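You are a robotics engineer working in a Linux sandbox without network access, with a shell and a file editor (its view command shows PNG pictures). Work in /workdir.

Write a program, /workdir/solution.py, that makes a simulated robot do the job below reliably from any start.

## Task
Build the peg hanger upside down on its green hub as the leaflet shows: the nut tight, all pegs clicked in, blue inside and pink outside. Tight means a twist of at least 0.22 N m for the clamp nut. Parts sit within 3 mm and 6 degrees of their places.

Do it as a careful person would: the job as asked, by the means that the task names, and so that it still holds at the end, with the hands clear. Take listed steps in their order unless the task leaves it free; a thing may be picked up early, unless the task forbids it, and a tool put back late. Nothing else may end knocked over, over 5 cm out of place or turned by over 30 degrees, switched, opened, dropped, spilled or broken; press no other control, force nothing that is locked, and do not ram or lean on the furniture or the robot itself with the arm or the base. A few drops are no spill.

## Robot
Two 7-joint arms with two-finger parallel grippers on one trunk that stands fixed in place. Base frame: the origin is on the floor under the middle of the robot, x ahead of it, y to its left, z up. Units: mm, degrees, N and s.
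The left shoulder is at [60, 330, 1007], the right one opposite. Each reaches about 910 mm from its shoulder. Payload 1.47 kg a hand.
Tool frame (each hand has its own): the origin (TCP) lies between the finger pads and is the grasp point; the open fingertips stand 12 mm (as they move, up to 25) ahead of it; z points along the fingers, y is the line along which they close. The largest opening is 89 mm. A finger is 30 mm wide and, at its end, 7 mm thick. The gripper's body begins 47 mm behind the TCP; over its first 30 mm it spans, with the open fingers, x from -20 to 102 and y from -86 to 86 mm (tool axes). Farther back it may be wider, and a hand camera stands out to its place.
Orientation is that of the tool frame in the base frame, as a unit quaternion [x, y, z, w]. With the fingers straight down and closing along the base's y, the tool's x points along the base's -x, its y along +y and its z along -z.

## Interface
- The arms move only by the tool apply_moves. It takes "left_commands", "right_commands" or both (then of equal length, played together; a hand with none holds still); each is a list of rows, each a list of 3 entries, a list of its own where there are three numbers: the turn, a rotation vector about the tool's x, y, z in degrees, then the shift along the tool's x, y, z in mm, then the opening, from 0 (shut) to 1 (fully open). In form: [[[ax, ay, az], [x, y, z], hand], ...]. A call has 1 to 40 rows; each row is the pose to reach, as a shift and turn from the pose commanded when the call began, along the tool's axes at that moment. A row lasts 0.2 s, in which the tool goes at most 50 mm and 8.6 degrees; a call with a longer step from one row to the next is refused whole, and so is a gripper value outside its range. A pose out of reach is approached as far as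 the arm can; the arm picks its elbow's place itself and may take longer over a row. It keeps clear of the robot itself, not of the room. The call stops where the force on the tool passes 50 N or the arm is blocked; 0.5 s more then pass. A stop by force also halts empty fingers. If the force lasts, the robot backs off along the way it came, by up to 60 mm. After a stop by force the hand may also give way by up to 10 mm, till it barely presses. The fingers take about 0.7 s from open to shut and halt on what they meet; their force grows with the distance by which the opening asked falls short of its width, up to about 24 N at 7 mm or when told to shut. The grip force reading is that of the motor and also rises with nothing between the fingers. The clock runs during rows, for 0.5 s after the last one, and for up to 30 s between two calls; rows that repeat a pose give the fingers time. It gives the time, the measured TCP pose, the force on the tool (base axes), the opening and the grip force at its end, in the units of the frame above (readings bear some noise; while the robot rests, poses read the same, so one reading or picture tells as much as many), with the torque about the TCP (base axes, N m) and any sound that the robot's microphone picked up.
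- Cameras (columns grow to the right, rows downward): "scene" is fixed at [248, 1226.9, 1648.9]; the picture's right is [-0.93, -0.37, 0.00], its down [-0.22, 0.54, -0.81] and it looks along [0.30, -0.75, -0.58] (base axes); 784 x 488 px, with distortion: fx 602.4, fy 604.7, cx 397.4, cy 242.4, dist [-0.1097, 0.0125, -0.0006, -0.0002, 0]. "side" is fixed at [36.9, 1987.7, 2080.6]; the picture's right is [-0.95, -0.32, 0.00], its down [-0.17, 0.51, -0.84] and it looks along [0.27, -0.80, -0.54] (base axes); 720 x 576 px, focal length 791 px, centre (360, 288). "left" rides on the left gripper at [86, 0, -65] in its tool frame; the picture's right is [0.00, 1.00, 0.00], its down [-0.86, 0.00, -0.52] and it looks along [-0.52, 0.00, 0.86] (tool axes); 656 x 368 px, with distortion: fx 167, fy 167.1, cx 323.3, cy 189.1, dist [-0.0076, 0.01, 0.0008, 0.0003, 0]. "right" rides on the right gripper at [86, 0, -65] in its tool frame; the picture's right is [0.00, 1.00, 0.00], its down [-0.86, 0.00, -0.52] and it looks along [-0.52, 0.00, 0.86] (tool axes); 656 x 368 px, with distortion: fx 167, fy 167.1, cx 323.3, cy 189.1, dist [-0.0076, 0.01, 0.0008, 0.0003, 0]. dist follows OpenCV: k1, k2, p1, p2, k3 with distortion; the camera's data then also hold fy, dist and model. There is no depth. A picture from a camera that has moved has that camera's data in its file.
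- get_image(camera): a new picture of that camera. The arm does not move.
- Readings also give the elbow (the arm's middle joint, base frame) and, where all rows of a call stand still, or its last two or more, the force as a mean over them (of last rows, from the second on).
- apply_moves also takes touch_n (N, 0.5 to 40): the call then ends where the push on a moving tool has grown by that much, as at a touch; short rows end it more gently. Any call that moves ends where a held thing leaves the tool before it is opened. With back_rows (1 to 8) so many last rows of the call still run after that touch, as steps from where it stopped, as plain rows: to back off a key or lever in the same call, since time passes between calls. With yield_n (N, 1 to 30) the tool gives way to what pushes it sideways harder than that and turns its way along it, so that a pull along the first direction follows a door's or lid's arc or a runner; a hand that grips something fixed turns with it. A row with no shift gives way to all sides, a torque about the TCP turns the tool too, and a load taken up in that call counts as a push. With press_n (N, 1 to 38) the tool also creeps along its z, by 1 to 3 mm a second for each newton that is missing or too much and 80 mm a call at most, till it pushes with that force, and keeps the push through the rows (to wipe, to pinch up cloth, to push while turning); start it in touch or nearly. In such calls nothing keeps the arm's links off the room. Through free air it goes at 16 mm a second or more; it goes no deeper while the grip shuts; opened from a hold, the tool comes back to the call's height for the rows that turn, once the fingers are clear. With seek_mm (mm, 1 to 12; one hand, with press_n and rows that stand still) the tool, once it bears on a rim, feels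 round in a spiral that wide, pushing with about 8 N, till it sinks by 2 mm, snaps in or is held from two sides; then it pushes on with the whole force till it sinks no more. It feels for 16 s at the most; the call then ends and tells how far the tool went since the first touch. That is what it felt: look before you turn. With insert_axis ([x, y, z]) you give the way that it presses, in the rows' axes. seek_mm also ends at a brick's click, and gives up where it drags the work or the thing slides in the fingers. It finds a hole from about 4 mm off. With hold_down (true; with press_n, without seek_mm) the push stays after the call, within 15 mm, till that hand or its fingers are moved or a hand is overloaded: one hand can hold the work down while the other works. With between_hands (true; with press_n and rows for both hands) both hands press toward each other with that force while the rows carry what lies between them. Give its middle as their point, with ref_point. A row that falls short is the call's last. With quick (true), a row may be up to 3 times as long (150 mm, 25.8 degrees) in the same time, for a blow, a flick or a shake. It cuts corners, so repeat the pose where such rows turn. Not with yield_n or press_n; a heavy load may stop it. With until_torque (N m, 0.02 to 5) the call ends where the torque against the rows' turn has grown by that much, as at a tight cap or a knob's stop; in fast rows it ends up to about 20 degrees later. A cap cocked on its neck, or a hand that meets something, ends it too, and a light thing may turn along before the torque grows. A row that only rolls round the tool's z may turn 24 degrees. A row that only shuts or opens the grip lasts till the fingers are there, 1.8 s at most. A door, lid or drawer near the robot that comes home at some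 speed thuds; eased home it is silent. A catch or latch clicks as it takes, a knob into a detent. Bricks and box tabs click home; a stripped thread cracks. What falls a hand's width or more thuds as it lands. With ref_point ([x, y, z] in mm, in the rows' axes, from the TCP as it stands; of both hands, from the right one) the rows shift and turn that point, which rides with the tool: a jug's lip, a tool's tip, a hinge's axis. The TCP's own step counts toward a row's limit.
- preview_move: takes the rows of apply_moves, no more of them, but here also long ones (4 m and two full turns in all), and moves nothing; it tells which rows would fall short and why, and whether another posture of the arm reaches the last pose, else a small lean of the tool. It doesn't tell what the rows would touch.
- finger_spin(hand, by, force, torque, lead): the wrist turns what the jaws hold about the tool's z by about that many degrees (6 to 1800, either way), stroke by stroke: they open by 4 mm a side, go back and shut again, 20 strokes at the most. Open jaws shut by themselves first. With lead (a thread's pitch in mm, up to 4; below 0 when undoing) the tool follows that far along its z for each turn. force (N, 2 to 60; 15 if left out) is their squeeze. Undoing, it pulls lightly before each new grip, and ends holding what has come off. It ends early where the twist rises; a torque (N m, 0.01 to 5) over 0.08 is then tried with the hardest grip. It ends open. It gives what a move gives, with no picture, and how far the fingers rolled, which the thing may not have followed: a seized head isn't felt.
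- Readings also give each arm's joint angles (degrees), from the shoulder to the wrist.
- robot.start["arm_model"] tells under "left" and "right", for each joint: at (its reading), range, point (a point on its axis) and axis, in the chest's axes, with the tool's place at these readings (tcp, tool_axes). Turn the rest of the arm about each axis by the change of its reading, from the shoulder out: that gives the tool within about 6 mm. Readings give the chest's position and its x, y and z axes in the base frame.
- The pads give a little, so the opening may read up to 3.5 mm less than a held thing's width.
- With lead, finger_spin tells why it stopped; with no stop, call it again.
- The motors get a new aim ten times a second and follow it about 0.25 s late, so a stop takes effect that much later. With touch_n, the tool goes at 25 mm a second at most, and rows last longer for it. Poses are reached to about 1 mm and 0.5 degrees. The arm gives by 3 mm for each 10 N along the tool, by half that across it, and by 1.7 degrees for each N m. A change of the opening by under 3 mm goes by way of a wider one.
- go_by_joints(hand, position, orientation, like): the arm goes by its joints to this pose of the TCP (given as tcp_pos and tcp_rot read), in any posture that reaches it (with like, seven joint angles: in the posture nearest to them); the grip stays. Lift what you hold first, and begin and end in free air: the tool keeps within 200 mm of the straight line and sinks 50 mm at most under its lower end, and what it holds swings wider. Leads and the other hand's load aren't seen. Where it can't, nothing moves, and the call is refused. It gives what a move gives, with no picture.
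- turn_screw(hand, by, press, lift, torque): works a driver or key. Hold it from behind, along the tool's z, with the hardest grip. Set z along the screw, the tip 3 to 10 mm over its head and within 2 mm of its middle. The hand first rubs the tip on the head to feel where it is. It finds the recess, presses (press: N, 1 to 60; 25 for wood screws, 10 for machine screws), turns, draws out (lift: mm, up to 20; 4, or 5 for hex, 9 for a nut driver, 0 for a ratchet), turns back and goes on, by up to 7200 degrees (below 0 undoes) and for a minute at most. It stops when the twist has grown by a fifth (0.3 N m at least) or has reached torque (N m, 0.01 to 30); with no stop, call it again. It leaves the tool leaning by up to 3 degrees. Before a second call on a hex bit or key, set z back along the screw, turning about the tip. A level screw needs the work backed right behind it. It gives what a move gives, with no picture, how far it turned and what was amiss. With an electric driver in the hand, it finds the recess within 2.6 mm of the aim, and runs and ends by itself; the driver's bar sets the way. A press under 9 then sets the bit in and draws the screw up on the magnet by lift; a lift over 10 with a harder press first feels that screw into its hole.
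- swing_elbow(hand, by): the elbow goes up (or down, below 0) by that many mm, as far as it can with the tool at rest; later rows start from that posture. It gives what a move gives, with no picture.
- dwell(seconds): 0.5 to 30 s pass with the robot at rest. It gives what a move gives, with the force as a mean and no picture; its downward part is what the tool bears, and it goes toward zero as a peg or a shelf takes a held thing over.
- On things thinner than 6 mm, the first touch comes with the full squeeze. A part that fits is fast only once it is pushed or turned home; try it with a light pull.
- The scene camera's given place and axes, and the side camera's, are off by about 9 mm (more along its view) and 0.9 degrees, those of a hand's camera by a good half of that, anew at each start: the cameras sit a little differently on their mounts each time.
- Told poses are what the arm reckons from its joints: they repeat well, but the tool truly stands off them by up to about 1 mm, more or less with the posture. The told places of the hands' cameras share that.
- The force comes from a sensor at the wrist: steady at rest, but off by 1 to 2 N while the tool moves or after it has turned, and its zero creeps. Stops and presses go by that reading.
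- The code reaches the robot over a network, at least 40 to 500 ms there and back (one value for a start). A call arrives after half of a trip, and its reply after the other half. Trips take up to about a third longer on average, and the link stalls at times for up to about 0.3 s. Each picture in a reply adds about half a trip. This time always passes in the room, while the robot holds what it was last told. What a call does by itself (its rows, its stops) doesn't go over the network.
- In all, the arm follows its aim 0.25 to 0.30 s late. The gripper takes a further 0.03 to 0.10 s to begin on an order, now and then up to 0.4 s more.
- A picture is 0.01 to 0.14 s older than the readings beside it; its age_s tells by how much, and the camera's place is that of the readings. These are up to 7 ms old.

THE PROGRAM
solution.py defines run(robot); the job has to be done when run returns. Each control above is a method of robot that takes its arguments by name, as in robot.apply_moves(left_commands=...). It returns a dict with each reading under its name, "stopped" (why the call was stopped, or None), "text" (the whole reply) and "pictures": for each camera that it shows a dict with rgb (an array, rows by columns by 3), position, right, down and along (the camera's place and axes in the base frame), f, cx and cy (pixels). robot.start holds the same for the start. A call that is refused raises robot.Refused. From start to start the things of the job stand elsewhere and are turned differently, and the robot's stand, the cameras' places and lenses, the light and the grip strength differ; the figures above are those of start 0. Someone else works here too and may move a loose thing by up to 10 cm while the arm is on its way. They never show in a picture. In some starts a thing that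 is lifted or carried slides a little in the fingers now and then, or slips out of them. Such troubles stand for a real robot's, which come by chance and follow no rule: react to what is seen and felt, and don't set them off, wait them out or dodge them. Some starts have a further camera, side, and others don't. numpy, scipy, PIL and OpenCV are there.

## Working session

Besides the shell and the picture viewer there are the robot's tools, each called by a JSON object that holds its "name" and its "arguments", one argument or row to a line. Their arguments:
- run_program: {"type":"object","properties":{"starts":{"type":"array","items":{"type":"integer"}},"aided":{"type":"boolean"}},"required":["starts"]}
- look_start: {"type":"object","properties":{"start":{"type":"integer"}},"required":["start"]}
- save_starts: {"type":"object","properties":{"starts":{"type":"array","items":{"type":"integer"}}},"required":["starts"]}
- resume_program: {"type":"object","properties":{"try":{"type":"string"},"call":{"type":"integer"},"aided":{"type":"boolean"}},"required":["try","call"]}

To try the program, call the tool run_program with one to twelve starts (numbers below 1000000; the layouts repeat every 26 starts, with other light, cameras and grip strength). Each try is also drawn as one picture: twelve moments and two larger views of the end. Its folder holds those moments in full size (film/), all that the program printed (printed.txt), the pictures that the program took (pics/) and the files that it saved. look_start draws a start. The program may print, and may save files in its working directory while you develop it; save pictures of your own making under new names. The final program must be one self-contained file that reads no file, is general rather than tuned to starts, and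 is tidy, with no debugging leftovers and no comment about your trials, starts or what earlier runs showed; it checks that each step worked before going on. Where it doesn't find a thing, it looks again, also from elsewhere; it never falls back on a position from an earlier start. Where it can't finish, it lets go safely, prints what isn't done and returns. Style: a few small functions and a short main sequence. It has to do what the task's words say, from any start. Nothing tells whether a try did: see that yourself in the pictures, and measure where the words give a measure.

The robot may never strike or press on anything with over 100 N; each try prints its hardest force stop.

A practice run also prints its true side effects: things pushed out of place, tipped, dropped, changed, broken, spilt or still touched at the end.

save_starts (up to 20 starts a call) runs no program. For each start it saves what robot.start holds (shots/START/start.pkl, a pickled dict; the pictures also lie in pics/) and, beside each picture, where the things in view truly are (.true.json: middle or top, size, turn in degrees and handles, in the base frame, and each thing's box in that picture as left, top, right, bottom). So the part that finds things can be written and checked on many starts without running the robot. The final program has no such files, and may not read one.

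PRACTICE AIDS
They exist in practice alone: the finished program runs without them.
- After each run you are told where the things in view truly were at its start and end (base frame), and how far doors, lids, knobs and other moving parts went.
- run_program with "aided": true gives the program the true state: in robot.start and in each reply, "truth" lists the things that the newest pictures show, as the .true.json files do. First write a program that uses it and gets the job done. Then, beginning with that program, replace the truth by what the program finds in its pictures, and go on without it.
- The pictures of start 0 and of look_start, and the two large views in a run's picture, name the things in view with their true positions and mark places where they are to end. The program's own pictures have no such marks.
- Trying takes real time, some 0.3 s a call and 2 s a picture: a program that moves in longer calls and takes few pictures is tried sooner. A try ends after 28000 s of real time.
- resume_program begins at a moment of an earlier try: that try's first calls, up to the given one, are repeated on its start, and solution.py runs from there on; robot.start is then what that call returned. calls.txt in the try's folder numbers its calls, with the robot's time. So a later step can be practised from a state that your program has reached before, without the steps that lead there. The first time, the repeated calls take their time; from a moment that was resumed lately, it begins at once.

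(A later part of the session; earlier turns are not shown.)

```bash
cd /workdir; ls; wc -l src/*.py; cat build.sh; cat src/a_head.py src/b_picture.py src/c_hand.py
```

```text
__pycache__
build.sh
dev.py
geo.py
kin.py
lib0.py
mkstate.py
mont.py
off.py
old
pics
rep.py
runs
shots
solution.py
src
start0
sub.py
t1.py
t10.py
t11.py
t12.py
t13.py
t14.py
t15.py
t16.py
t17.py
t18.py
t19.py
t2.py
t20.py
t21.py
t22.py
t23.py
t24.py
t25.py
t26.py
t27.py
t28.py
t29.py
t3.py
t30.py
t31.py
t32.py
t33.py
t34.py
t35.py
t36.py
t37.py
t38.py
t39.py
t4.py
t40.py
t41.py
t42.py
t43.py
t44.py
t45.py
t46.py
t47.py
t48.py
t49.py
t5.py
t50.py
t51.py
t52.py
t53.py
t54.py
t55.py
t56.py
t57.py
t58.py
t59.py
t6.py
t60.py
t61.py
t62.py
t63.py
t64.py
t65.py
t66.py
t67.py
t68.py
t69.py
t7.py
t70.py
t71.py
t72.py
t73.py
t74.py
t75.py
t76.py
t77.py
t78.py
t79.py
t8.py
t9.py
tmp
   89 src/a_head.py
  154 src/b_picture.py
  138 src/c_hand.py
  128 src/d_parts.py
   48 src/e2_stray.py
  150 src/e_see.py
  179 src/f_bench.py
  248 src/g_plan.py
  398 src/h_steps.py
 1532 total
#!/bin/bash
# usage: build.sh parts... -> solution.py
cd /workdir; : > solution.py
for p in "$@"; do if [ -f "$p" ]; then cat "$p" >> solution.py; else cat src/${p}_*.py >> solution.py; fi; done
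python -m py_compile solution.py
"""Builds the peg hanger on its hub: five arms, the clamp nut, five blue and five pink pegs.

Poses are 4 x 4 matrices in the base frame (mm, degrees). Every place is measured with the hand
cameras; only the sizes of the kit's parts and of the gripper are given.
"""
import copy
import functools
import itertools
import re
from collections import namedtuple

import cv2
import numpy as np
from scipy import ndimage
from scipy.optimize import least_squares, linear_sum_assignment
from scipy.spatial import ConvexHull, KDTree
from scipy.spatial.transform import Rotation

X, Y, Z = np.eye(3)


# ---------------------------------------------------------------- poses

def shift(x=0.0, y=0.0, z=0.0):
    pose = np.eye(4)
    pose[:3, 3] = x, y, z
    return pose


def turn(axis, degrees):
    """Rotation about a unit axis; an array of angles gives a stack of poses."""
    a = np.radians(degrees)[..., None, None]
    cross = np.zeros((4, 4))
    cross[:3, :3] = np.cross(np.eye(3), axis)
    return np.eye(4) + np.sin(a) * cross + (1 - np.cos(a)) * (cross @ cross)


def screw(numbers):
    """Pose from six numbers, a shift and a rotation vector; rows of them give a stack of poses."""
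    pose = np.tile(np.eye(4), numbers.shape[:-1] + (1, 1))
    pose[..., :3, 3], pose[..., :3, :3] = numbers[..., :3], Rotation.from_rotvec(numbers[..., 3:6], degrees=True).as_matrix()
    return pose


def unscrew(pose):
    return np.r_[pose[:3, 3], Rotation.from_matrix(pose[:3, :3]).as_rotvec(degrees=True)]


def flat(x, y, z, yaw=0.0):
    return shift(x, y, z) @ turn(Z, yaw)


def about(frame, motion):
    """A motion that is given in a frame's own axes, in the axes of the base."""
    return frame @ motion @ inv(frame)


def inv(pose):
    return np.linalg.inv(pose)


def apply(pose, points):
    """Points moved by a pose, or by each of a stack of poses."""
    return np.asarray(points, float) @ pose[..., :3, :3].swapaxes(-1, -2) + (place(pose)[:, None] if pose.ndim > 2 else place(pose))


def place(pose):
    return pose[..., :3, 3]


def bearing(vector):
    return np.degrees(np.arctan2(vector[..., 1], vector[..., 0]))


def apart(a, b):
    return np.linalg.norm(place(a)[..., :2] - place(b)[..., :2], axis=-1)


def sine(degrees):
    return abs(np.sin(np.radians(degrees)))


def grid(*axes):
    return np.stack(np.meshgrid(*axes, indexing="ij"), -1).astype(float)


def ring(degrees):
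    a = np.radians(degrees)
    return np.stack([np.cos(a), np.sin(a), 0 * a], -1)


# ---------------------------------------------------------------- pictures

TABLE_BROWN, LEEWAY, FAR = np.array([79, 61, 48.5]), 5, 1e4
CONTRAST = {"green": (-1, 1, 0), "wood": (0.8, 0.8, -1), "white": (0, 0, 1), "blue": (-1, 0, 1), "pink": (0.6, -1.2, 0.9)}


class Picture:
    """A white-balanced picture of a hand's camera; black stands for what it doesn't show."""

    def __init__(self, data, hand):
        axes = np.array([data["right"], data["down"], data["along"]], float).T
        self.told = shift(*data["position"])
        self.told[:3, :3] = Rotation.from_matrix(axes).as_matrix()
        self.hand, self.pose = hand, self.told @ screw(hand.mount)
        self.focal = np.array([data["f"], data.get("fy", data["f"])])
        self.centre = np.array([data["cx"], data["cy"]])
        self.lens = np.array(data.get("dist", np.zeros(5)), float)
        self.raw, self.balance = np.asarray(data["rgb"], np.uint8), np.float32(hand.balance)
        body = gripper(round(hand.width))
        self.fingers, self.brim = apply(hand.pose, body[body[:, 2] > -46]), apply(hand.pose, (30, 0, -47))

    def distance(self, points):
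        return np.linalg.norm(points - place(self.pose), axis=-1)

    def project(self, points):
        local = (points - place(self.pose)) @ self.pose[:3, :3]
        depth = np.maximum(local[..., 2], 1e-3)
        x, y = np.clip(local[..., 0] / depth, -3, 3), np.clip(local[..., 1] / depth, -3, 3)
        k1, k2, p1, p2, k3 = self.lens
        r2 = np.minimum(x * x + y * y, 6)
        gain = 1 + r2 * (k1 + r2 * (k2 + r2 * k3))
        bent = [x * gain + 2 * p1 * x * y + p2 * (r2 + 2 * x * x),
                y * gain + 2 * p2 * x * y + p1 * (r2 + 2 * y * y)]
        return np.stack(bent, -1) * self.focal + self.centre

    def colours(self, pixels):
        rows = pixels.reshape(-1, pixels.shape[-2], 2).astype(np.float32)
        found = [cv2.remap(np.float32(self.raw), part, None, cv2.INTER_CUBIC) for part in np.array_split(rows, len(rows) // 30000 + 1)]
        return np.maximum(np.concatenate(found), 0).reshape(pixels.shape[:-1] + (3,)) * self.balance

    def sample(self, points):
        return self.colours(self.project(points))

    def depths(self, points, radius=3.6):
        """For each pixel the distance to the nearest of the balls round the points, in steps of 4 mm up to FAR."""
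        image, pixels = np.full(self.raw.shape[:2], 255, np.uint8), self.project(points).round().astype(int)
        seen, distances = ((pixels >= 0) & (pixels < image.shape[::-1])).all(1), self.distance(points)
        stretch = 1 + (((pixels - self.centre) / self.focal) ** 2).sum(1)
        sizes = np.clip(radius * self.focal[0] * stretch / distances, 2, 2.5 * radius).round()
        for size in np.unique(sizes[seen]):
            dots, chosen = np.full_like(image, 255), seen & (sizes == size)
            np.minimum.at(dots, tuple(pixels[chosen].T[::-1]), np.uint8(np.minimum(distances[chosen] / 4, 254)))
            image = np.minimum(image, cv2.erode(dots, round_kernel(size)))
        return np.where(image < 255, 4 * np.float32(image), FAR)

    def covered(self, points, radius=3.6):
        return self.depths(points, radius) < FAR

    def blacked(self, mask):
        other = copy.copy(self)
        other.raw = self.raw * ~mask[..., None]
        return other

    def without(self, points=()):
        """A copy that is black where the gripper or these points stand in the way."""
        mask = self.covered(np.r_[np.reshape(points, (-1, 3)), self.fingers])
        mask[int(self.project(self.brim)[1]):] = True
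        return self.blacked(mask)


def round_kernel(radius):
    return cv2.getStructuringElement(cv2.MORPH_ELLIPSE, (2 * int(radius) + 1,) * 2)


def ramp(value, low, high):
    return np.clip((value - low) / (high - low), 0, 1)


def share(colour, rgb):
    """How well, from 0 to 1, each pixel fits a named colour."""
    red, green, blue = np.moveaxis(np.log(rgb + 6), -1, 0)
    u, v, light = green - red, blue - green, rgb.max(-1)
    if colour == "green":
        return ramp(u, 0.1, 0.25) * ramp(v, -0.08, -0.18) * ramp(light, 25, 40)
    if colour == "blue":
        return ramp(u + v, 0.08, 0.25) * ramp(v, 0, 0.08) * ramp(u, -0.04, 0.04) * ramp(light, 20, 35)
    if colour == "pink":
        return ramp(u, -0.25, -0.4) * ramp(v, -0.06, 0.06) * ramp(light, 30, 50)
    if colour == "wood":
        return ramp(u, -0.05, -0.15) * ramp(v, -0.22, -0.32) * ramp(rgb[..., 1], 66, 82)
    if colour == "table":
        return ramp(u, -0.06, -0.12) * ramp(v, 0.04, -0.01) * ramp(rgb[..., 1], 140, 120)
    return ramp(rgb.min(-1), 60, 88) * ramp(np.hypot(u, v + 0.04), 0.22, 0.13)


def votes(colour, rgb):
    """For each pixel a vote, from -1 for the table to 1 for the colour, and its weight."""
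    miss = share("table", rgb)
    hit = share(colour, rgb) * (1 - miss)
    return np.stack([hit - miss, np.maximum(hit + miss, np.float32(0.3) * (rgb.max(-1) > 1))], -1)


def find_edges(picture, pose, piece, reach):
    """Looks within reach mm of a convex piece's outline for the places where its colour ends.

    Gives the outline's points in the piece's frame, the pixels of the edges, the outline's normals
    in the picture, and which of the points have an edge.
    """
    corners, colour, normal, is_hole = piece
    pixels = picture.project(apply(pose, corners))
    hull = cv2.convexHull(pixels.astype(np.float32), returnPoints=False)[:, 0]
    hull = np.r_[hull, hull[0]]
    sides = np.diff(pixels[hull], axis=0)
    run = np.r_[0, np.cumsum(np.linalg.norm(sides, axis=1) + 1e-6)]
    count = int(np.clip(run[-1] / 3, 16, 90))
    at = (np.arange(count) + 0.5) * run[-1] / count
    points = np.stack([np.interp(at, run, values) for values in corners[hull].T], 1)
    out = (sides / np.diff(run)[:, None])[np.searchsorted(run, at) - 1, ::-1] * [1, -1] * (-1 if is_hole else 1)
    pixels = picture.project(apply(pose, points))
    span = np.clip(reach * picture.focal[0] / picture.distance(apply(pose, points)), 1.2, 14)
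    steps = np.arange(-span.max() - 3, span.max() + 3, 0.25)
    rgb = picture.colours(pixels[:, None] + out[:, None] * steps[:, None])
    drop = -ndimage.gaussian_filter1d(rgb @ CONTRAST["white" if is_hole else colour], 3, order=1) * 4
    rows, best = np.arange(count), np.where(abs(steps) <= span[:, None], drop, -1e9).argmax(1)
    before, peak, after = (drop[rows, best + k] for k in (-1, 0, 1))
    offset = steps[best] + 0.125 * (before - after) / np.minimum(before - 2 * peak + after, -1e-6)
    inside, outside = rgb[rows, best - 9], rgb[rows, best + 9]
    good = (peak > 4) & (peak >= np.maximum(before, after)) & (share(colour, inside) > 0.4) & (outside.max(1) > 0.5)
    if colour != "white" and not is_hole:
        good &= (share(colour, outside) < 0.6) & (np.ptp(outside, axis=1) > 0.12 * outside.max(1))
    if normal is not None:
        good &= (place(picture.pose) - apply(pose, points)) @ pose[:3, :3] @ normal > 0.35 * picture.distance(apply(pose, points))
    return points, pixels + out * offset[:, None], out, good


def fit(model, spread, reaches):
    """Fits numbers, each expected within its spread of zero and never beyond LEEWAY times that, to edges.

    model(numbers) yields (picture, pose, piece). Gives the numbers and, for each piece, the share
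    of its outline that lies on an edge in the end.
    """
    def misses(trial):
        return [((picture.project(apply(pose, points[good])) - pixels[good]) * out[good]).sum(1)
                for (picture, pose, _), (points, pixels, out, good) in zip(model(trial), found)]

    spread, units = np.array(spread, float), np.zeros(len(spread))
    for reach in reaches:
        found = [find_edges(*outline, reach) for outline in model(spread * units)]
        units = units + least_squares(lambda step: np.concatenate(misses(spread * (units + step)) + [0.5 * (units + step)]), 0 * units,
                                      bounds=(np.minimum(-LEEWAY - units, -0.01), np.maximum(LEEWAY - units, 0.01)),
                                      loss="soft_l1" if reach > 2 else "cauchy", f_scale=0.4, max_nfev=25).x
    return spread * units, np.array([(abs(miss) < 0.8).sum() / len(edges[0]) for miss, edges in zip(misses(spread * units), found)])


# ---------------------------------------------------------------- hands

CAMERA = shift(86, 0, -65) @ turn(Y, -31)
FINGERTIP = 24


class Trouble(Exception):
    """A step didn't work."""


def pointing(yaw, tilt=0.0):
    """Fingers down with the camera on the side of yaw, then tilted so that they point that way."""
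    return turn(Z, yaw) @ turn(X, 180) @ turn(Y, tilt)


class Hand:
    """One arm with its gripper and its camera.

    grip is the tool's pose in the frame of the held part; sound tells whether a peg last snapped in or popped out.
    """

    def __init__(self, robot, name):
        self.robot, self.name, self.side = robot, name, 1 if name == "left" else -1
        model, chest = robot.start["arm_model"][name], np.array(robot.start["chest position"])
        self.zero, self.limits = np.array(model["at"]), np.array(model["range"])
        self.points = np.array(model["point"]) + chest
        self.axes = np.array(model["axis"]) / np.linalg.norm(model["axis"], axis=1, keepdims=True)
        self.zero_pose = shift(*(model["tcp"] + chest))
        self.zero_pose[:3, :3] = Rotation.from_matrix(np.transpose(model["tool_axes"])).as_matrix()
        self.shoulder = self.points[0]
        self.home = shift(*self.shoulder + [270, 190 * self.side, 50]) @ pointing(0)
        self.balance, self.mount, self.opening, self.sound = None, np.zeros(6), 89.0, None
        self.held = self.hold = self.grip = None
        self.read(robot.start)

    def read(self, reply):
        self.pose = shift(*reply[self.name + "_tcp_pos"])
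        self.pose[:3, :3] = Rotation.from_quat(reply[self.name + "_tcp_rot"]).as_matrix()
        self.width, self.joints = reply[self.name + "_grip_width"], np.array(reply[self.name + "_joint angles"])
        self.text = reply["text"]
        self.sound = [self.sound, *re.findall("snap|pop", self.text)][-1]
        if self.held:
            self.held.pose = self.pose @ inv(self.grip)
            if self.width < 4:
                self.held = None
                raise Trouble("a part slipped out of the fingers")
        return reply["stopped"]

    def forward(self, joints):
        """Tool poses for rows of joint angles, with each joint's point and axis."""
        frame, points, axes = np.tile(np.eye(4), (len(joints), 1, 1)), [], []
        for point, axis, angle in zip(self.points, self.axes, (joints - self.zero).T):
            points.append(frame[:, :3] @ np.r_[point, 1])
            axes.append(frame[:, :3, :3] @ axis)
            frame = frame @ (shift(*point) @ turn(axis, angle) @ shift(*-point))
        return frame @ self.zero_pose, np.stack(points, 1), np.stack(axes, 1)

    def solve(self, poses, like=None):
        """Joint angles for a stack of poses, with the elbow up or like given ones, and whether each is well within reach."""
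        poses = np.reshape(poses, (-1, 4, 4))
        joints = np.tile([0, 30, 0, 75, 0, 60, 0.0] if like is None else like, (len(poses), 1))
        if like is None:
            joints[:, 0] = np.sign(self.axes[0, 2]) * bearing(place(poses) - 200 * poses[:, :3, 2] - self.shoulder)
            roll = inv(self.forward(joints)[0]) @ poses
            joints[:, 6] = np.sign(self.axes[0, 2]) * bearing(roll[:, :2, 0] + roll[:, 1::-1, 1] * [1, -1])
        for _ in range(16):
            tools, points, axes = self.forward(joints)
            twist = Rotation.from_matrix(poses[:, :3, :3] @ tools[:, :3, :3].transpose(0, 2, 1)).as_rotvec()
            error = np.c_[(place(poses) - place(tools)) / 300, twist]
            slope = np.concatenate([np.cross(axes, place(tools)[:, None] - points) / 300, axes], 2)
            slope[:, 2] = 0
            step = slope @ np.linalg.solve(slope.transpose(0, 2, 1) @ slope + 1e-3 * np.eye(6), error[..., None])
            joints += np.degrees(step[..., 0]) / np.maximum(1, abs(step).max(1) / 0.45)
            joints[:, 3] = np.maximum(joints[:, 3], 33)
        if like is None:
            joints[:, 6] = (joints[:, 6] + 180) % 360 - 180
        inside = ((joints > self.limits[:, 0] + 6) & (joints < self.limits[:, 1] - 6)).all(1)
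        return joints, inside & (np.linalg.norm(error, axis=1) < 0.002)

    def reaches(self, poses, rise=0):
        """Which poses of a stack are within reach, also when lifted by rise."""
        poses = np.reshape(poses, (-1, 4, 4))
        good = np.linalg.norm(place(poses) - 250 * poses[:, :3, 2] - self.shoulder, axis=1) < 790
        for height in {0, rise}:
            if good.any():
                good[good] = self.solve(shift(z=height) @ poses[good])[1]
        return good

    def raised(self, pose, height):
        """The pose lifted to a height and drawn in toward the shoulder as far as the reach asks for."""
        inward = ring(bearing(self.shoulder - place(pose)))
        poses = np.array([shift(*inward[:2] * way, max(height - pose[2, 3], 0)) @ pose for way in range(0, 120, 4)])
        return poses[self.reaches(poses).argmax()]

    def swing(self, goal):
        """Goes by the joints, in legs so short that the robot has no other way to choose; tells whether it was stopped."""
        ends = np.linspace(self.joints, goal, 2 + int(abs(goal - self.joints).max() / 55))
        for joints, way in zip(ends[1:], np.linspace(ends[:-1], ends[1:], 9, axis=1)):
            poses = self.forward(way)[0]
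            try:
                stopped = self.read(self.robot.go_by_joints(hand=self.name, position=place(poses[-1]).tolist(), like=joints.tolist(),
                                                            orientation=Rotation.from_matrix(poses[-1, :3, :3]).as_quat().tolist()))
            except self.robot.Refused:
                stopped = self.move(*poses[1:])
            if stopped:
                return True

    def move(self, *poses, opening=None, step=30.0, rest=0, **options):
        """Goes through the poses in straight lines; tells why the call was stopped, if it was."""
        self.opening = self.opening if opening is None else opening
        rows, last = [], np.zeros(6)
        for pose in poses or [self.pose]:
            goal = unscrew(inv(self.pose) @ pose)
            count = 1 + int(max(np.linalg.norm(goal[:3] - last[:3]) / step, np.linalg.norm(goal[3:] - last[3:]) / 7))
            rows += [[row[3:].tolist(), row[:3].tolist(), self.opening / 89]
                     for row in np.linspace(last, goal, count + 1)[1:]]
            last = goal
        rows += rows[-1:] * rest
        return self.read(self.robot.apply_moves(**{self.name + "_commands": rows}, **options))

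    def press(self, force, rest=2, **options):
        """Pushes straight down, however the tool is tilted."""
        return self.move(rest=rest, press_n=force, insert_axis=(-self.pose[2, :3]).tolist(), **options)

    def body(self):
        """Points of the gripper and of what it holds, in the tool frame."""
        held = apply(inv(self.grip), SHAPES[self.held.kind]) if self.held else np.zeros((0, 3))
        return np.r_[gripper(round(self.width)), held]

    def picture(self):
        """A new picture; the first one, which shows mostly table, sets the white balance."""
        data = self.robot.get_image(camera=self.name)["pictures"][self.name]
        if self.balance is None:
            rgb = data["rgb"].reshape(-1, 3)
            self.balance = TABLE_BROWN / np.median(rgb[rgb[:, 0] > 1.3 * rgb[:, 2] + 3], 0)
        return Picture(data, self)
```

```bash
cd /workdir; cat src/d_parts.py src/e_see.py
```

```text
# ---------------------------------------------------------------- shapes

def solid(*boxes, step=4.0):
    """Points that fill boxes, each given as x from, x to, y from, y to, z from, z to."""
    return np.concatenate([grid(*(np.linspace(low, high, 2 + int((high - low) / step))
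                                  for low, high in zip(box[::2], box[1::2]))).reshape(-1, 3) for box in boxes])


def disc(radius, low, high):
    points = solid((-radius, radius, -radius, radius, low, high))
    return points[np.hypot(points[:, 0], points[:, 1]) < radius + 1]


@functools.lru_cache(None)
def gripper(opening):
    """Points of the gripper, the camera and the wrist in the tool frame."""
    h = opening / 2
    link = solid((-8, 8, 0, 38, -8, 0), step=6)
    link[:, 2] -= link[:, 1] * (0.5 + opening / 150)
    half = np.r_[solid((-15, 15, h, h + 7, 14, 24), (-15, 15, h, h + 13, -15, 14), (-15, 15, h, h + 16, -47, -15), step=6),
                 link + [0, h + 15, -16],
                 solid((-25, 32, 0, 55, -80, -46), (-38, 38, 0, 55, -170, -80), (-58, -30, 0, 19, -125, -78),
                       (38, 110, 0, 18, -125, -88), (70, 110, 0, 18, -88, -62), (-52, 52, 0, 52, -290, -150), step=11)]
    return np.r_[half, half * [1, -1, 1]].astype(np.float32)


# An arm's origin is under its root hole, the nut's under its middle, a peg's at the tip of its stem.
SOCKETS = {"blue": 73, "pink": 131}
SHAPES = {"arm": solid((-10, 143, -9, 9, 0, 13)), "nut": np.r_[disc(36, 0, 4), disc(16, 4, 22)],
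          **dict.fromkeys(SOCKETS, solid((-2, 2, -2, 2, 0, 9), (-8, 8, -6, 6, 9, 45), (-6, 6, -6, 6, 45, 81)))}
COUNTS = {"arm": 5, "nut": 1, "blue": 5, "pink": 5}
NAMES = {"hub": "hub", "arm": "hanger arm", "nut": "clamp nut", "blue": "blue peg", "pink": "pink peg"}
ARM_TOP, BOSS_TOP, STEM, RACK_HEIGHT = 12, 14, 9, 16

# The hub's origin is the middle of its upper face, with x along a spoke of the jig.
PIN_RADIUS, JIG_HEIGHT = 27.5, 73.5
SPOKES = turn(Z, np.arange(5) * 72.0)
JIG = np.concatenate([disc(46, -6, 10), disc(5, 0, 24), solid((-60, 60, -60, 60, -17, -6), (-4, 4, -18, 18, -70, -17))] + [
    apply(spoke, solid((0, 175, -14, 14, -17, -6), (75, 175, -6, 6, -6, 0), (143, 157, -7, 7, -JIG_HEIGHT, -17)))
    for spoke in SPOKES])
SHAPES["hub"] = disc(46, 0, 0)


def block(*box):
    return grid(box[:2], box[2:4], box[4:]).reshape(-1, 3)


def circles(radius, *heights, x=0.0):
    return np.concatenate([radius * ring(np.arange(0, 360, 6)) + [x, 0, z] for z in heights])


# Convex pieces, whose outlines show on an upright part (PIECES) or on one that lies in any way; flat ones have a normal.
Piece = namedtuple("Piece", "corners colour normal is_hole", defaults=(None, False))
PIECES = {"hub": [Piece(circles(46, -4.3, 0), "green")] + [Piece(apply(spoke, block(80, 175, -14, 14, -17, -6.3)), "wood") for spoke in SPOKES],
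          "arm": [Piece(block(-10, 143, -9, 9, ARM_TOP, ARM_TOP), "white", Z), Piece(circles(4.35, ARM_TOP), "white", Z, True)] +
                 [Piece(circles(3.2, BOSS_TOP, x=x), "white", Z, True) for x in SOCKETS.values()],
          "nut": [Piece(circles(36, 0, 4), "green"), Piece(circles(3.5, 22), "green", Z, True)],
          "socket": [Piece(circles(3.2, STEM), "white", Z, True)],
          **{colour: [Piece(np.r_[circles(6.7, STEM, 12), block(-8.5, 8.5, -6, 6, 23, 23), block(-3.5, 3.5, -6, 6, 80.3, 80.3)], colour)]
             for colour in SOCKETS}}
SOLIDS = {"arm": [Piece(block(-10, 143, -9, 9, 0, ARM_TOP), "white")] + [Piece(circles(8, ARM_TOP, BOSS_TOP, x=x), "white") for x in SOCKETS.values()],
          "nut": [Piece(circles(36, 0, 4), "green"), Piece(circles(16.7, 4, 22), "green")],
          **{colour: PIECES[colour] + [Piece(circles(2.8, 0, STEM), colour)] for colour in SOCKETS}}
ALL_PIECES = {kind: solids + PIECES[kind][1:] for kind, solids in SOLIDS.items()}
ALL_PIECES["arm"] += [Piece(circles(radius, 0, x=x), "white", -Z, True) for x, radius in ((0, 4.35), (73, 3.2), (131, 3.2))]
ALL_PIECES["nut"] += [Piece(circles(3.5, 0), "green", -Z, True)]
COLOURS = {kind: pieces[0].colour for kind, pieces in PIECES.items()}

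# The frame in a part's middle, with x along its length or its axis.
MIDDLES = {"arm": shift(66.5, 0, 6), "nut": shift(z=6) @ turn(Y, -90), **dict.fromkeys(SOCKETS, shift(z=41) @ turn(Y, -90))}


def rests(kind, *ways):
    """A part's poses at rest over the origin, from the height, pitch and roll of its middle."""
    return np.array([shift(z=height) @ turn(Y, pitch) @ turn(X, roll) @ inv(MIDDLES[kind]) for height, pitch, roll in ways])


# Upright comes first: for a peg, as it stands in the rack.
RESTS = {"arm": rests("arm", (6, 0, 0), (9, 0, 90), (9, 0, -90), (8, 0, 180)), "nut": rests("nut", (6, -90, 0), (16, 90, 0)),
         **{colour: rests(colour, (48, -90, 0), (7, 4, 0), (7, 4, 180), (7, 1, 90), (7, 1, -90)) for colour in SOCKETS}}


class Part:
    def __init__(self, kind, pose):
        self.kind, self.name, self.pose = kind, NAMES[kind], pose
        self.mounted = self.seen_close = False

    def points(self):
        return apply(self.pose, SHAPES[self.kind])

    def middle(self):
        return place(self.pose @ MIDDLES[self.kind])

    def rest(self):
        """Which way of resting is nearest to the part's pose."""
        return np.argmax(RESTS[self.kind][:, 2, :3] @ self.pose[2, :3])

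    def off(self, pose):
        """How far the part's axis is from where it would be at a pose."""
        ends = apply(MIDDLES[self.kind], [60 * X, -60 * X])
        return np.linalg.norm(apply(pose, ends) - apply(self.pose, ends), axis=1).max()


class Heights:
    """A map of how high things stand over the table and how far down they reach, with a margin round them."""

    def __init__(self, points, table):
        self.table, self.tops, self.bottoms = table, np.full((700, 900), table, np.float32), np.full((700, 900), 1e4, np.float32)
        np.maximum.at(self.tops, self.cells(points), points[:, 2])
        np.minimum.at(self.bottoms, self.cells(points), points[:, 2])
        self.tops, self.bottoms = cv2.dilate(self.tops, round_kernel(2)), cv2.erode(self.bottoms, round_kernel(2))

    def cells(self, points):
        return (np.clip(points[..., 0] / 2 + 0.5, 0, 699).astype(int),
                np.clip(points[..., 1] / 2 + 450.5, 0, 899).astype(int))

    def over(self, points):
        return points[..., 2] - self.tops[self.cells(points)]

    def room(self, poses, points):
        """The least height of the points over the map, at any of the poses."""
        return self.over(apply(np.reshape(poses, (-1, 4, 4)), points)).min()

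    def hits(self, points):
        """Which points are neither over nor under the things."""
        return (self.over(points) < 1.5) & (np.maximum(points[..., 2] + 4 - self.bottoms[self.cells(points)], self.table + 1 - points[..., 2]) > 0)


# ---------------------------------------------------------------- finding things

def plane(middle, half, z, cell=2.0):
    """A level grid of points round a middle, half mm to each side."""
    half = np.broadcast_to(half, 2)
    return grid(*(np.arange(m - h, m + h, cell) for m, h in zip(middle, half)), [z])[:, :, 0]


def from_above(pictures, points, colour):
    """At each point, from -1 where the pictures show the table there to 1 where they show the colour."""
    total = sum(votes(colour, picture.sample(points)) / picture.distance(points)[..., None] ** 2 for picture in pictures)
    return np.float32(total[..., 0] / (total[..., 1] + 1e-12))


def peaks(scores, least, spacing):
    """The cells of a map's local maxima, the best first."""
    scores = ndimage.gaussian_filter(scores.astype(float), 0.7)
    cells, found = np.argwhere((scores == ndimage.maximum_filter(scores, spacing)) & (scores > least)), []
    for cell in sorted(map(tuple, cells), key=lambda cell: -scores[cell]):
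        if all(abs(np.subtract(cell, other)).max() > spacing / 2 for other in found):
            found.append(cell)
    return found


def match(image, inside, around):
    return cv2.filter2D(image, -1, inside / inside.sum() - around / around.sum(), borderType=cv2.BORDER_CONSTANT)


def find_hub(pictures):
    """The hub roughly: a green disc in a wooden surround at the same place in all pictures."""
    radius, best = np.linalg.norm(plane((0, 0), 66, 0, 4), axis=-1), (0, None)
    for z in range(600, 950, 10):
        points = plane((600, 0), (350, 500), z, 4)
        rgb = np.array([picture.sample(points) for picture in pictures])
        image = (share("green", rgb) - share("wood", rgb)).mean(0).astype(np.float32)
        scores = match(image, radius < 44, (radius > 48) & (radius < 60))
        best = max(best, (scores.max(), tuple(points.reshape(-1, 3)[scores.argmax()])))
    if best[0] < 0.7:
        return None
    hubs = flat(*best[1]) @ turn(Z, np.arange(-36, 36.0))
    rails = np.concatenate([apply(spoke, solid((85, 165, -10, 10, -4, -4))) for spoke in SPOKES])
    return max(hubs, key=lambda hub: sum(share("wood", p.sample(apply(hub, rails))).sum() for p in pictures))


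def calibrate(hand, pictures, hub):
    """Finds the hub and the camera's error on its mount together, from views of the hub all round."""
    def model(numbers):
        for picture in pictures:
            picture.pose = picture.told @ screw(numbers[:6])
            yield from ((picture, hub @ flat(*numbers[6:]), piece) for piece in PIECES["hub"])

    numbers, met = fit(model, [6, 6, 6, 0.6, 0.6, 0.6, 10, 10, 10, 3], (12, 6, 3, 1.5))
    hand.mount = numbers[:6]
    return hub @ flat(*numbers[6:]), met.mean()


def find_tall(pictures, hub):
    """Points on top of big pale things beyond the hub, such as the leaflet, which leans back from its foot."""
    pictures = [picture.without(apply(hub, JIG)) for picture in pictures]
    points = plane(place(hub)[:2] + [350, 0], (250, 800), hub[2, 3] - JIG_HEIGHT, 4)
    image = from_above(pictures, points, "white")
    nearest_seen = ndimage.distance_transform_edt(image == 0, return_distances=False, return_indices=True)
    pale = ndimage.binary_opening(image[tuple(nearest_seen)] > 0.1, np.ones((7, 7)))
    pale = np.maximum.accumulate(ndimage.binary_propagation(ndimage.binary_erosion(pale, np.ones((13, 13))), mask=pale))
    points[..., 2] += np.minimum(4 + 2.2 * 4 * pale.cumsum(0), 280)
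    return points[pale]


def measure(pictures, pose, pieces, spread, frame=None):
    """Fits a thing's pose to its pieces' outlines, and tells what share of each was met in each picture.

    spread holds how far off the pose may be along and about the axes of its own frame, or of the given one.
    """
    free, frame = np.flatnonzero(spread), pose if frame is None else frame
    moved = lambda numbers: about(frame, screw(numbers @ np.eye(6)[free])) @ pose
    numbers, met = fit(lambda numbers: ((picture, moved(numbers), piece) for picture in pictures for piece in pieces),
                       np.array(spread)[free], (5, 2.5, 1.2))
    return moved(numbers), met.reshape(len(pictures), -1)


def best_fit(pictures, poses, pieces, spread, frame=None):
    """Measures from each of several first guesses in the pictures that show most; gives the best, and how well each piece was met."""
    corners = apply(poses[0], pieces[0].corners)
    inside = np.linspace(corners, corners.mean(0), 4)
    near = sorted(pictures, key=lambda picture: -((picture.sample(inside).max(-1) > 1) / picture.distance(inside)).sum())[:4]
    fits = [measure(near, pose, pieces, spread, frame) for pose in poses]
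    return max(((pose, met.max(0)) for pose, met in fits), key=lambda result: result[1].sum())


def is_there(part, met):
    """Whether enough of a part's outline was met, and of an upright arm one of the holes."""
    return met[0] > 0.22 and (part.kind != "arm" or part.rest() or met[1:].max() > 0.3)


def bosses(pictures, arm):
    """From -1 to 1, whether the dark flanks of an arm's bosses show where they should: only they tell its upper side."""
    dips, flank = [], np.arange(5, 11.1, 0.25)[:, None, None] * ring(np.arange(-35, 36, 10))
    for picture, x, heading in itertools.product(pictures, SOCKETS.values(), (0, 180)):
        boss = arm @ flat(x, 0, BOSS_TOP - 1, heading)
        eye, rgb = apply(inv(boss), place(picture.pose)), picture.sample(apply(boss, flank))
        if np.linalg.norm(eye) < min(3 * eye[0], 3 * eye[2], 450) and rgb.max(-1).min() > 1:
            light = np.log(rgb.mean((1, 2)))
            dips.append((np.minimum(np.maximum.accumulate(light), np.maximum.accumulate(light[::-1])[::-1]) - light).max())
    return min(np.minimum(dips, 0.15).mean() / 0.03 - 1, 1) if dips else 0


def find_arms(pictures, points):
    image, offsets = from_above(pictures, points + ARM_TOP * Z, "white"), plane((1, 1), 91, 0)
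    yaws, scores, found = np.arange(0, 180, 4), [], []
    for yaw in yaws:
        along, across, _ = np.moveaxis(abs(offsets @ turn(Z, yaw)[:3, :3]), -1, 0)
        scores.append(match(image, (along < 76) & (across < 8), (along < 88) & (across < 24) & ((along > 79) | (across > 16))))
    for cell in peaks(np.max(scores, 0), 1.15, 13):
        middle = flat(*points[cell], yaws[np.argmax([score[cell] for score in scores])])
        if all(abs(apply(inv(arm), place(middle))[1]) > 12 or apart(arm @ shift(66.5), middle) > 110 for arm in found):
            pose, met = best_fit(pictures, middle @ turn(Z, [0, 180]) @ shift(-66.5), PIECES["arm"], (5, 3, 0, 0, 0, 3))
            if min(met[0], met[1:].max()) > 0.3:
                found.append(pose)
    return found


def find_nuts(pictures, points):
    radius = np.linalg.norm(plane((1, 1), 57, 0), axis=-1)
    scores = match(from_above(pictures, points + 4 * Z, "green"), radius < 35, (radius > 40) & (radius < 52))
    fits = [best_fit(pictures, [shift(*points[cell])], PIECES["nut"], (5, 5, 0, 0, 0, 0)) for cell in peaks(scores, 1.2, 35)]
    return [pose for pose, met in fits if met[0] > 0.3]


def find_pegs(pictures, points, colour):
    """Pegs that stand in the rack: their colour fills the same upright line in all pictures."""
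    points = points[::2, ::2] + [0, 0, RACK_HEIGHT - STEM]
    scores = np.mean([from_above(pictures, points + z * Z, colour) for z in (25, 42, 58, 75)], 0)
    fits = [best_fit(pictures, shift(*points[cell]) @ turn(Z, [0, 60, 120]), PIECES[colour], (3, 3, 0, 0, 0, 20))
            for cell in peaks(scores, 0.6, 9)]
    return [pose for pose, met in fits if met[0] > 0.4]


def find_upright(pictures, points, kind):
    """The parts of a kind that rest upright: a fit that lets them lean or rise doesn't move them."""
    poses = find_pegs(pictures, points, kind) if kind in SOCKETS else (find_arms if kind == "arm" else find_nuts)(pictures, points)
    return [part for part in (Part(kind, pose) for pose in poses)
            if part.off(best_fit(pictures, [part.pose], PIECES[kind], (2, 2, 2, 3, 3, 3), part.pose @ MIDDLES[kind])[0]) < 4]


def find_table(pictures, points):
    """The lines that bound the table's top."""
    bare = ndimage.binary_opening(from_above(pictures, points, "white") < -0.6, iterations=12)
    return ConvexHull(cv2.boxPoints(cv2.minAreaRect(points[bare][:, :2].astype(np.float32)))).equations
```

```bash
cd /workdir; cat src/e2_stray.py src/f_bench.py
```

```text
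def carve(pictures, points, colour, known):
    """At each point, from -1 where the pictures look through it at the table to 1 where all show the colour; known points hide."""
    total = np.tile(np.float32([0, 0.5]), points.shape[:-1] + (1,))
    for picture in pictures:
        image = np.dstack([votes(colour, picture.raw * picture.balance), picture.depths(known) + 8])
        for layer, sums in zip(points, total):
            found = cv2.remap(image, np.float32(picture.project(layer)), None, cv2.INTER_LINEAR)
            sums += found[..., :2] * (picture.distance(layer)[..., None] < found[..., 2:])
    return total[..., 0] / total[..., 1]


def search(filled, points, kind):
    """The part that best fills a carved grid, low down and with nothing round it, by rounds of random trials; and its score."""
    random, shape, low, cell = np.random.default_rng(0), apply(inv(MIDDLES[kind]), SHAPES[kind]), points[0, 0, 0], np.ptp(points[:2, 0, 0, 0])
    around = solid(np.c_[shape.min(0) - 9, shape.max(0) + 9].ravel())
    samples = random.choice(shape, 90), random.choice(around[abs(KDTree(shape).query(around)[0] - 8) < 2], 60)
    weights = np.maximum(filled.ravel(), 0.01).astype(float) ** 8
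    middles = screw(np.c_[random.choice(points.reshape(-1, 3), 8000, p=weights / weights.sum()), random.normal(0, 180, (8000, 3))])
    for size in (12, 9, 7, 5, 4, 3, 2, 1.5, 1, 0.7):
        middles[:, 2, 3] += np.maximum(low[2] - apply(middles, samples[0])[..., 2].min(1), 0)
        cover, spill = (ndimage.map_coordinates(filled, (apply(middles, sample) - low).T / cell, order=1).mean(0) for sample in samples)
        scores = cover - 0.5 * np.maximum(spill, 0) - (middles[:, 2, 3] - low[2]) / 1000
        best = middles[np.argsort(-scores)[:int(12 * size)]]
        middles = np.r_[best, random.choice(best, 2500) @ screw(random.normal(0, size, (2500, 6)) * [1, 0.4, 0.4, 3, 1, 1])]
    return Part(kind, best[0] @ inv(MIDDLES[kind])), scores.max()


def measure_stray(pictures, part, table):
    """Fits a part that may lie in any way from each way round, and lays it level if it nearly is; tells whether it is there."""
    def attempt(end, roll):
        middle = flat(*part.middle(), bearing(end * along)) @ turn(Y, -np.degrees(np.arcsin(end * along[2]))) @ turn(X, roll)
        may_roll = 15 * (part.kind == "arm" or abs(along[2]) > 0.7)
        return measure(pictures, middle @ inv(MIDDLES[part.kind]), ALL_PIECES[part.kind], (6, 3, 3, may_roll, 3, 3), middle)

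    def merit(pose, met):
        return met.mean(0).sum() + 0.1 * pose[2, 2] + 0.4 * (part.kind == "arm" and bosses(pictures, pose))

    along = (part.pose @ MIDDLES[part.kind])[:3, 0]
    fits = [attempt(end, roll) for end in (1, -1) for roll in (range(0, 360, 45) if part.kind == "arm" else (0, 90))]
    part.pose, met = max(fits, key=lambda result: merit(*result))
    note("fits", sorted(((round(float(merit(*f)), 1), int(Part(part.kind, f[0]).rest())) for f in fits), reverse=True)[:6], met[:, 0])
    rest = RESTS[part.kind][part.rest()]
    frame = part.pose @ inv(rest)
    level = flat(*place(frame)[:2], table, bearing(frame[:3, 0])) @ rest
    part.pose = level if part.off(level) < 5 else part.pose
    return met[:, 0].max() > 0.3


# ---------------------------------------------------------------- the bench

# Views: the yaw, distance and lean of the camera; for the loose parts, first the place beside the hub.
HUB_VIEWS = [(0, 260, 25), (-140, 190, 0), (-70, 170, 0), (0, 160, 35), (70, 170, 0), (100, 200, 30), (140, 190, 0)]
CHECK_VIEWS = [[(-80, 210, 10), (0, 230, 0), (80, 210, 10)], [(140, 260, 0), (40, 240, 30), (-40, 240, 30), (-140, 260, 0)]]
TABLE_VIEWS = [[(-30, 150, 0, 300, 10), (-30, 330, 80, 270, 20), (-30, 330, 0, 340, 0), (-30, 330, -80, 270, 20)],
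               [(130, 150, 0, 260, 10), (100, 450, 0, 280, 10), (-130, 480, 120, 280, 0), (-130, 120, -120, 260, 0),
                (-50, 60, -60, 260, 35), (0, 80, 0, 280, 40), (0, 0, 135, 240, -50), (0, 0, 65, 240, -50)]]
CLOSE_VIEWS = [(-135, 180, -40), (-45, 180, -40), (0, 200, -15), (45, 180, -40), (135, 180, -40)]


class Bench:
    """What is known of the things on the table, and the hands' ways over them."""

    def __init__(self, robot):
        self.hands = [Hand(robot, "left"), Hand(robot, "right")]
        self.hub, self.table, self.outline = None, 0.0, None
        self.fixed, self.parts, self.holes = np.zeros((0, 3)), [], []

    def other(self, hand):
        return self.hands[hand is self.hands[0]]

    def nearest(self, part):
        return min(self.hands, key=lambda hand: apart(hand.pose, part.pose))

    def loose(self, kind):
        return [part for part in self.parts if part.kind == kind and not part.mounted]

    def missing(self, kind):
        return COUNTS[kind] - sum(part.kind == kind for part in self.parts)

    def from_edge(self, points):
        return -(points[..., :2] @ self.outline[:, :2].T + self.outline[:, 2]).max(-1)

    def is_open(self, points):
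        """Which points are over the table and not over the leaflet."""
        leaflet = Heights(self.tall, self.table)
        return (self.from_edge(points) > 0) & (leaflet.tops[leaflet.cells(points)] < self.table + 25)

    def points(self, *skipped):
        return np.concatenate([self.fixed] + [part.points() for part in self.parts if part not in skipped])

    def heights(self, *skipped, under=1e4):
        points = self.points(*skipped)
        return Heights(points[points[:, 2] < self.table + under], self.table)

    def swing(self, hand, goal):
        """Swings a hand to a pose or over it, rising first as far as the way there needs."""
        tops = self.heights(hand.held)
        for height in min(hand.pose[2, 3], goal[2, 3]) + np.arange(0, 400, 15):
            start = hand.raised(hand.pose, height)
            way = np.linspace(hand.solve(start, hand.joints)[0][0], hand.solve(hand.raised(goal, height))[0][0], 50)
            if tops.room(hand.forward(way)[0], hand.body()) > 18:
                break
        else:
            raise Trouble("there is no free way for the hand")
        if np.linalg.norm(place(start) - place(hand.pose)) > 3:
            hand.move(start)
        if hand.swing(way[-1]):
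            raise Trouble("the hand didn't get through")

    def park(self, *hands):
        for hand in hands:
            if apart(hand.pose, hand.home) > 20:
                self.swing(hand, hand.home)

    def travel(self, hand, *poses, opening=None):
        """Takes a hand through poses in free air, with the other one out of the way."""
        self.park(self.other(hand))
        self.swing(hand, poses[0])
        if opening is not None or np.linalg.norm(place(poses[-1]) - place(hand.pose)) > 4:
            hand.move(*poses, opening=opening, step=20)

    def view(self, hand, target, yaw, distance, lean):
        """A picture of a point; the camera leans and backs off as much more as reach and room ask for."""
        tops, away = self.heights(hand.held), flat(*target, bearing(target - hand.shoulder))
        for more, back in sorted(itertools.product(range(-20, 50, 5), range(0, 150, 30)), key=lambda way: abs(way[0]) + way[1]):
            pose = away @ turn(Y, -more) @ pointing(yaw, lean) @ shift(z=-distance - back) @ inv(CAMERA)
            if hand.reaches(pose)[0] and tops.room(pose, hand.body()) > 30:
                self.travel(hand, pose, opening=None if hand.held or hand.opening == 89 else 89)
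                break
        return hand.picture()

    def hide(self, picture, part):
        """The picture without what stands between the camera and a part."""
        own, others = part.points(), self.points(part)[len(self.fixed) if part is self.hub else 0:]
        others = others[others[:, 2] > own[:, 2].min() + 11]
        nearest = KDTree(picture.project(own)).query(picture.project(others))[1]
        return picture.without(others[picture.distance(others) < picture.distance(own)[nearest]])

    def find_hub(self):
        """Finds the hub, the table's height and the leaflet, and calibrates both cameras on the hub."""
        self.park(*self.hands)
        for x, z in ((520, 90), (420, 130)):
            overview = []
            for hand, y in itertools.product(self.hands, (-280, 0)):
                self.travel(hand, shift(*hand.shoulder + [x, y * hand.side, z]) @ pointing(0) @ inv(CAMERA))
                overview.append(hand.picture())
            rough = find_hub(overview)
            if rough is not None:
                break
        else:
            raise Trouble("the hub isn't to be seen")
        self.set_hub(rough, overview)
        pictures = {hand: [picture for picture in overview if picture.hand is hand] +
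                    [self.view(hand, place(rough), *view) for view in HUB_VIEWS] for hand in self.hands[::-1]}
        (first, first_met), (second, second_met) = (calibrate(hand, views, rough) for hand, views in pictures.items())
        if min(first_met, second_met) < 0.2:
            raise Trouble("the views of the hub don't agree")
        self.set_hub(first @ screw(unscrew(inv(first) @ second) / 2), overview)
        return [picture for views in pictures.values() for picture in views[:4] + views[-1:]]

    def set_hub(self, pose, overview):
        self.hub, self.table = Part("hub", pose), pose[2, 3] - JIG_HEIGHT
        self.tall = find_tall(overview, pose)
        self.fixed = np.r_[apply(pose, JIG), self.tall]

    def locate(self, pictures, kind, middle, half, cell):
        """The likeliest part of a kind, other than the known ones, in the room round a middle; and its score."""
        alike = np.concatenate([self.tall] + [part.points() for part in self.parts + [self.hub] if COLOURS[part.kind] == COLOURS[kind]])
        top, points = plane(middle[:2], 800, self.table, 4), plane(middle[:2], half, self.table, cell)[:, :, None]
        top, room = top[self.is_open(top) & (self.from_edge(top) > 8)], points + np.arange(0, 160, cell)[:, None] * Z
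        pictures = [picture.without().blacked(picture.covered(alike, 9) | ~picture.covered(top)) for picture in pictures]
        return search(np.where(self.is_open(points), carve(pictures, room, COLOURS[kind], self.points()), -1), room, kind)

    def look_closer(self, guess, pictures):
        """Finds a part that may lie in any way from close by, and adds it to the known ones; the new views join the pictures."""
        hand = min(self.hands, key=lambda hand: np.linalg.norm(guess.middle() - hand.shoulder))
        self.parts.append(guess)
        close = [self.view(hand, guess.middle(), *view) for view in CLOSE_VIEWS]
        pictures += close
        better, score = self.locate(close, guess.kind, self.parts.pop().middle(), 110, 2.5)
        for part in (better, guess) if score > 0.1 else ():
            part.seen_close = (measure_stray([self.hide(picture, part) for picture in close], part, self.table)
                               and all(np.linalg.norm(part.middle() - other.middle()) > 9 for other in self.parts))
            note("fine", round(score, 2), part.seen_close, "rest", part.rest(), part=part.pose, kind=part.kind)
            if part.seen_close:
                self.parts.append(part)
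                return True

    def find_again(self, part):
        self.parts.remove(part)
        if not self.look_closer(part, []):
            raise Trouble(f"the {part.name} isn't where it should be")

    def find_strays(self, pictures, kind):
        """Looks all over the table for missing parts that may lie in any way."""
        for _ in range(self.missing(kind) + 2):
            if self.missing(kind) < 1:
                return
            guess, score = self.locate(pictures, kind, place(self.hub.pose) + 50, (330, 720), 4)
            note("coarse", kind, round(score, 2), part=guess.pose, kind=kind)
            if score < 0.1:
                return
            self.look_closer(guess, pictures)

    def survey(self, pictures=()):
        """Finds all loose parts anew; while some are missing, it looks again from elsewhere."""
        mounted, pictures = [part for part in self.parts if part.mounted], list(pictures)
        hidden = np.concatenate([apply(self.hub.pose, JIG)] + [part.points() for part in mounted])
        points = plane(place(self.hub.pose)[:2] + 50, (330, 720), self.table)
        for views in TABLE_VIEWS:
            for hand in sorted(self.hands, key=lambda hand: -apart(hand.pose, hand.home)):
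                pictures += [self.view(hand, place(self.hub.pose) + [x, y * hand.side, -JIG_HEIGHT], yaw * hand.side, *view)
                             for x, y, yaw, *view in views]
            clear = [picture.without(hidden) for picture in pictures]
            self.outline = find_table(clear, points) if self.outline is None else self.outline
            self.parts = mounted + [part for kind in COUNTS if len([part for part in mounted if part.kind == kind]) < COUNTS[kind]
                                    for part in find_upright(clear, points, kind) if self.is_open(part.middle())]
            if not any(self.missing(kind) > 0 for kind in COUNTS):
                break
        for part in self.parts:
            if part.kind in SOCKETS and not part.mounted and all(apart(part.pose, hole) > 10 for hole in self.holes):
                self.holes.append(part.pose)
                self.fixed = np.r_[self.fixed, solid((-24, 24, -24, 24, 0, RACK_HEIGHT)) + [*place(part.pose)[:2], self.table]]
        for kind in COUNTS:
            self.find_strays(pictures, kind)
```

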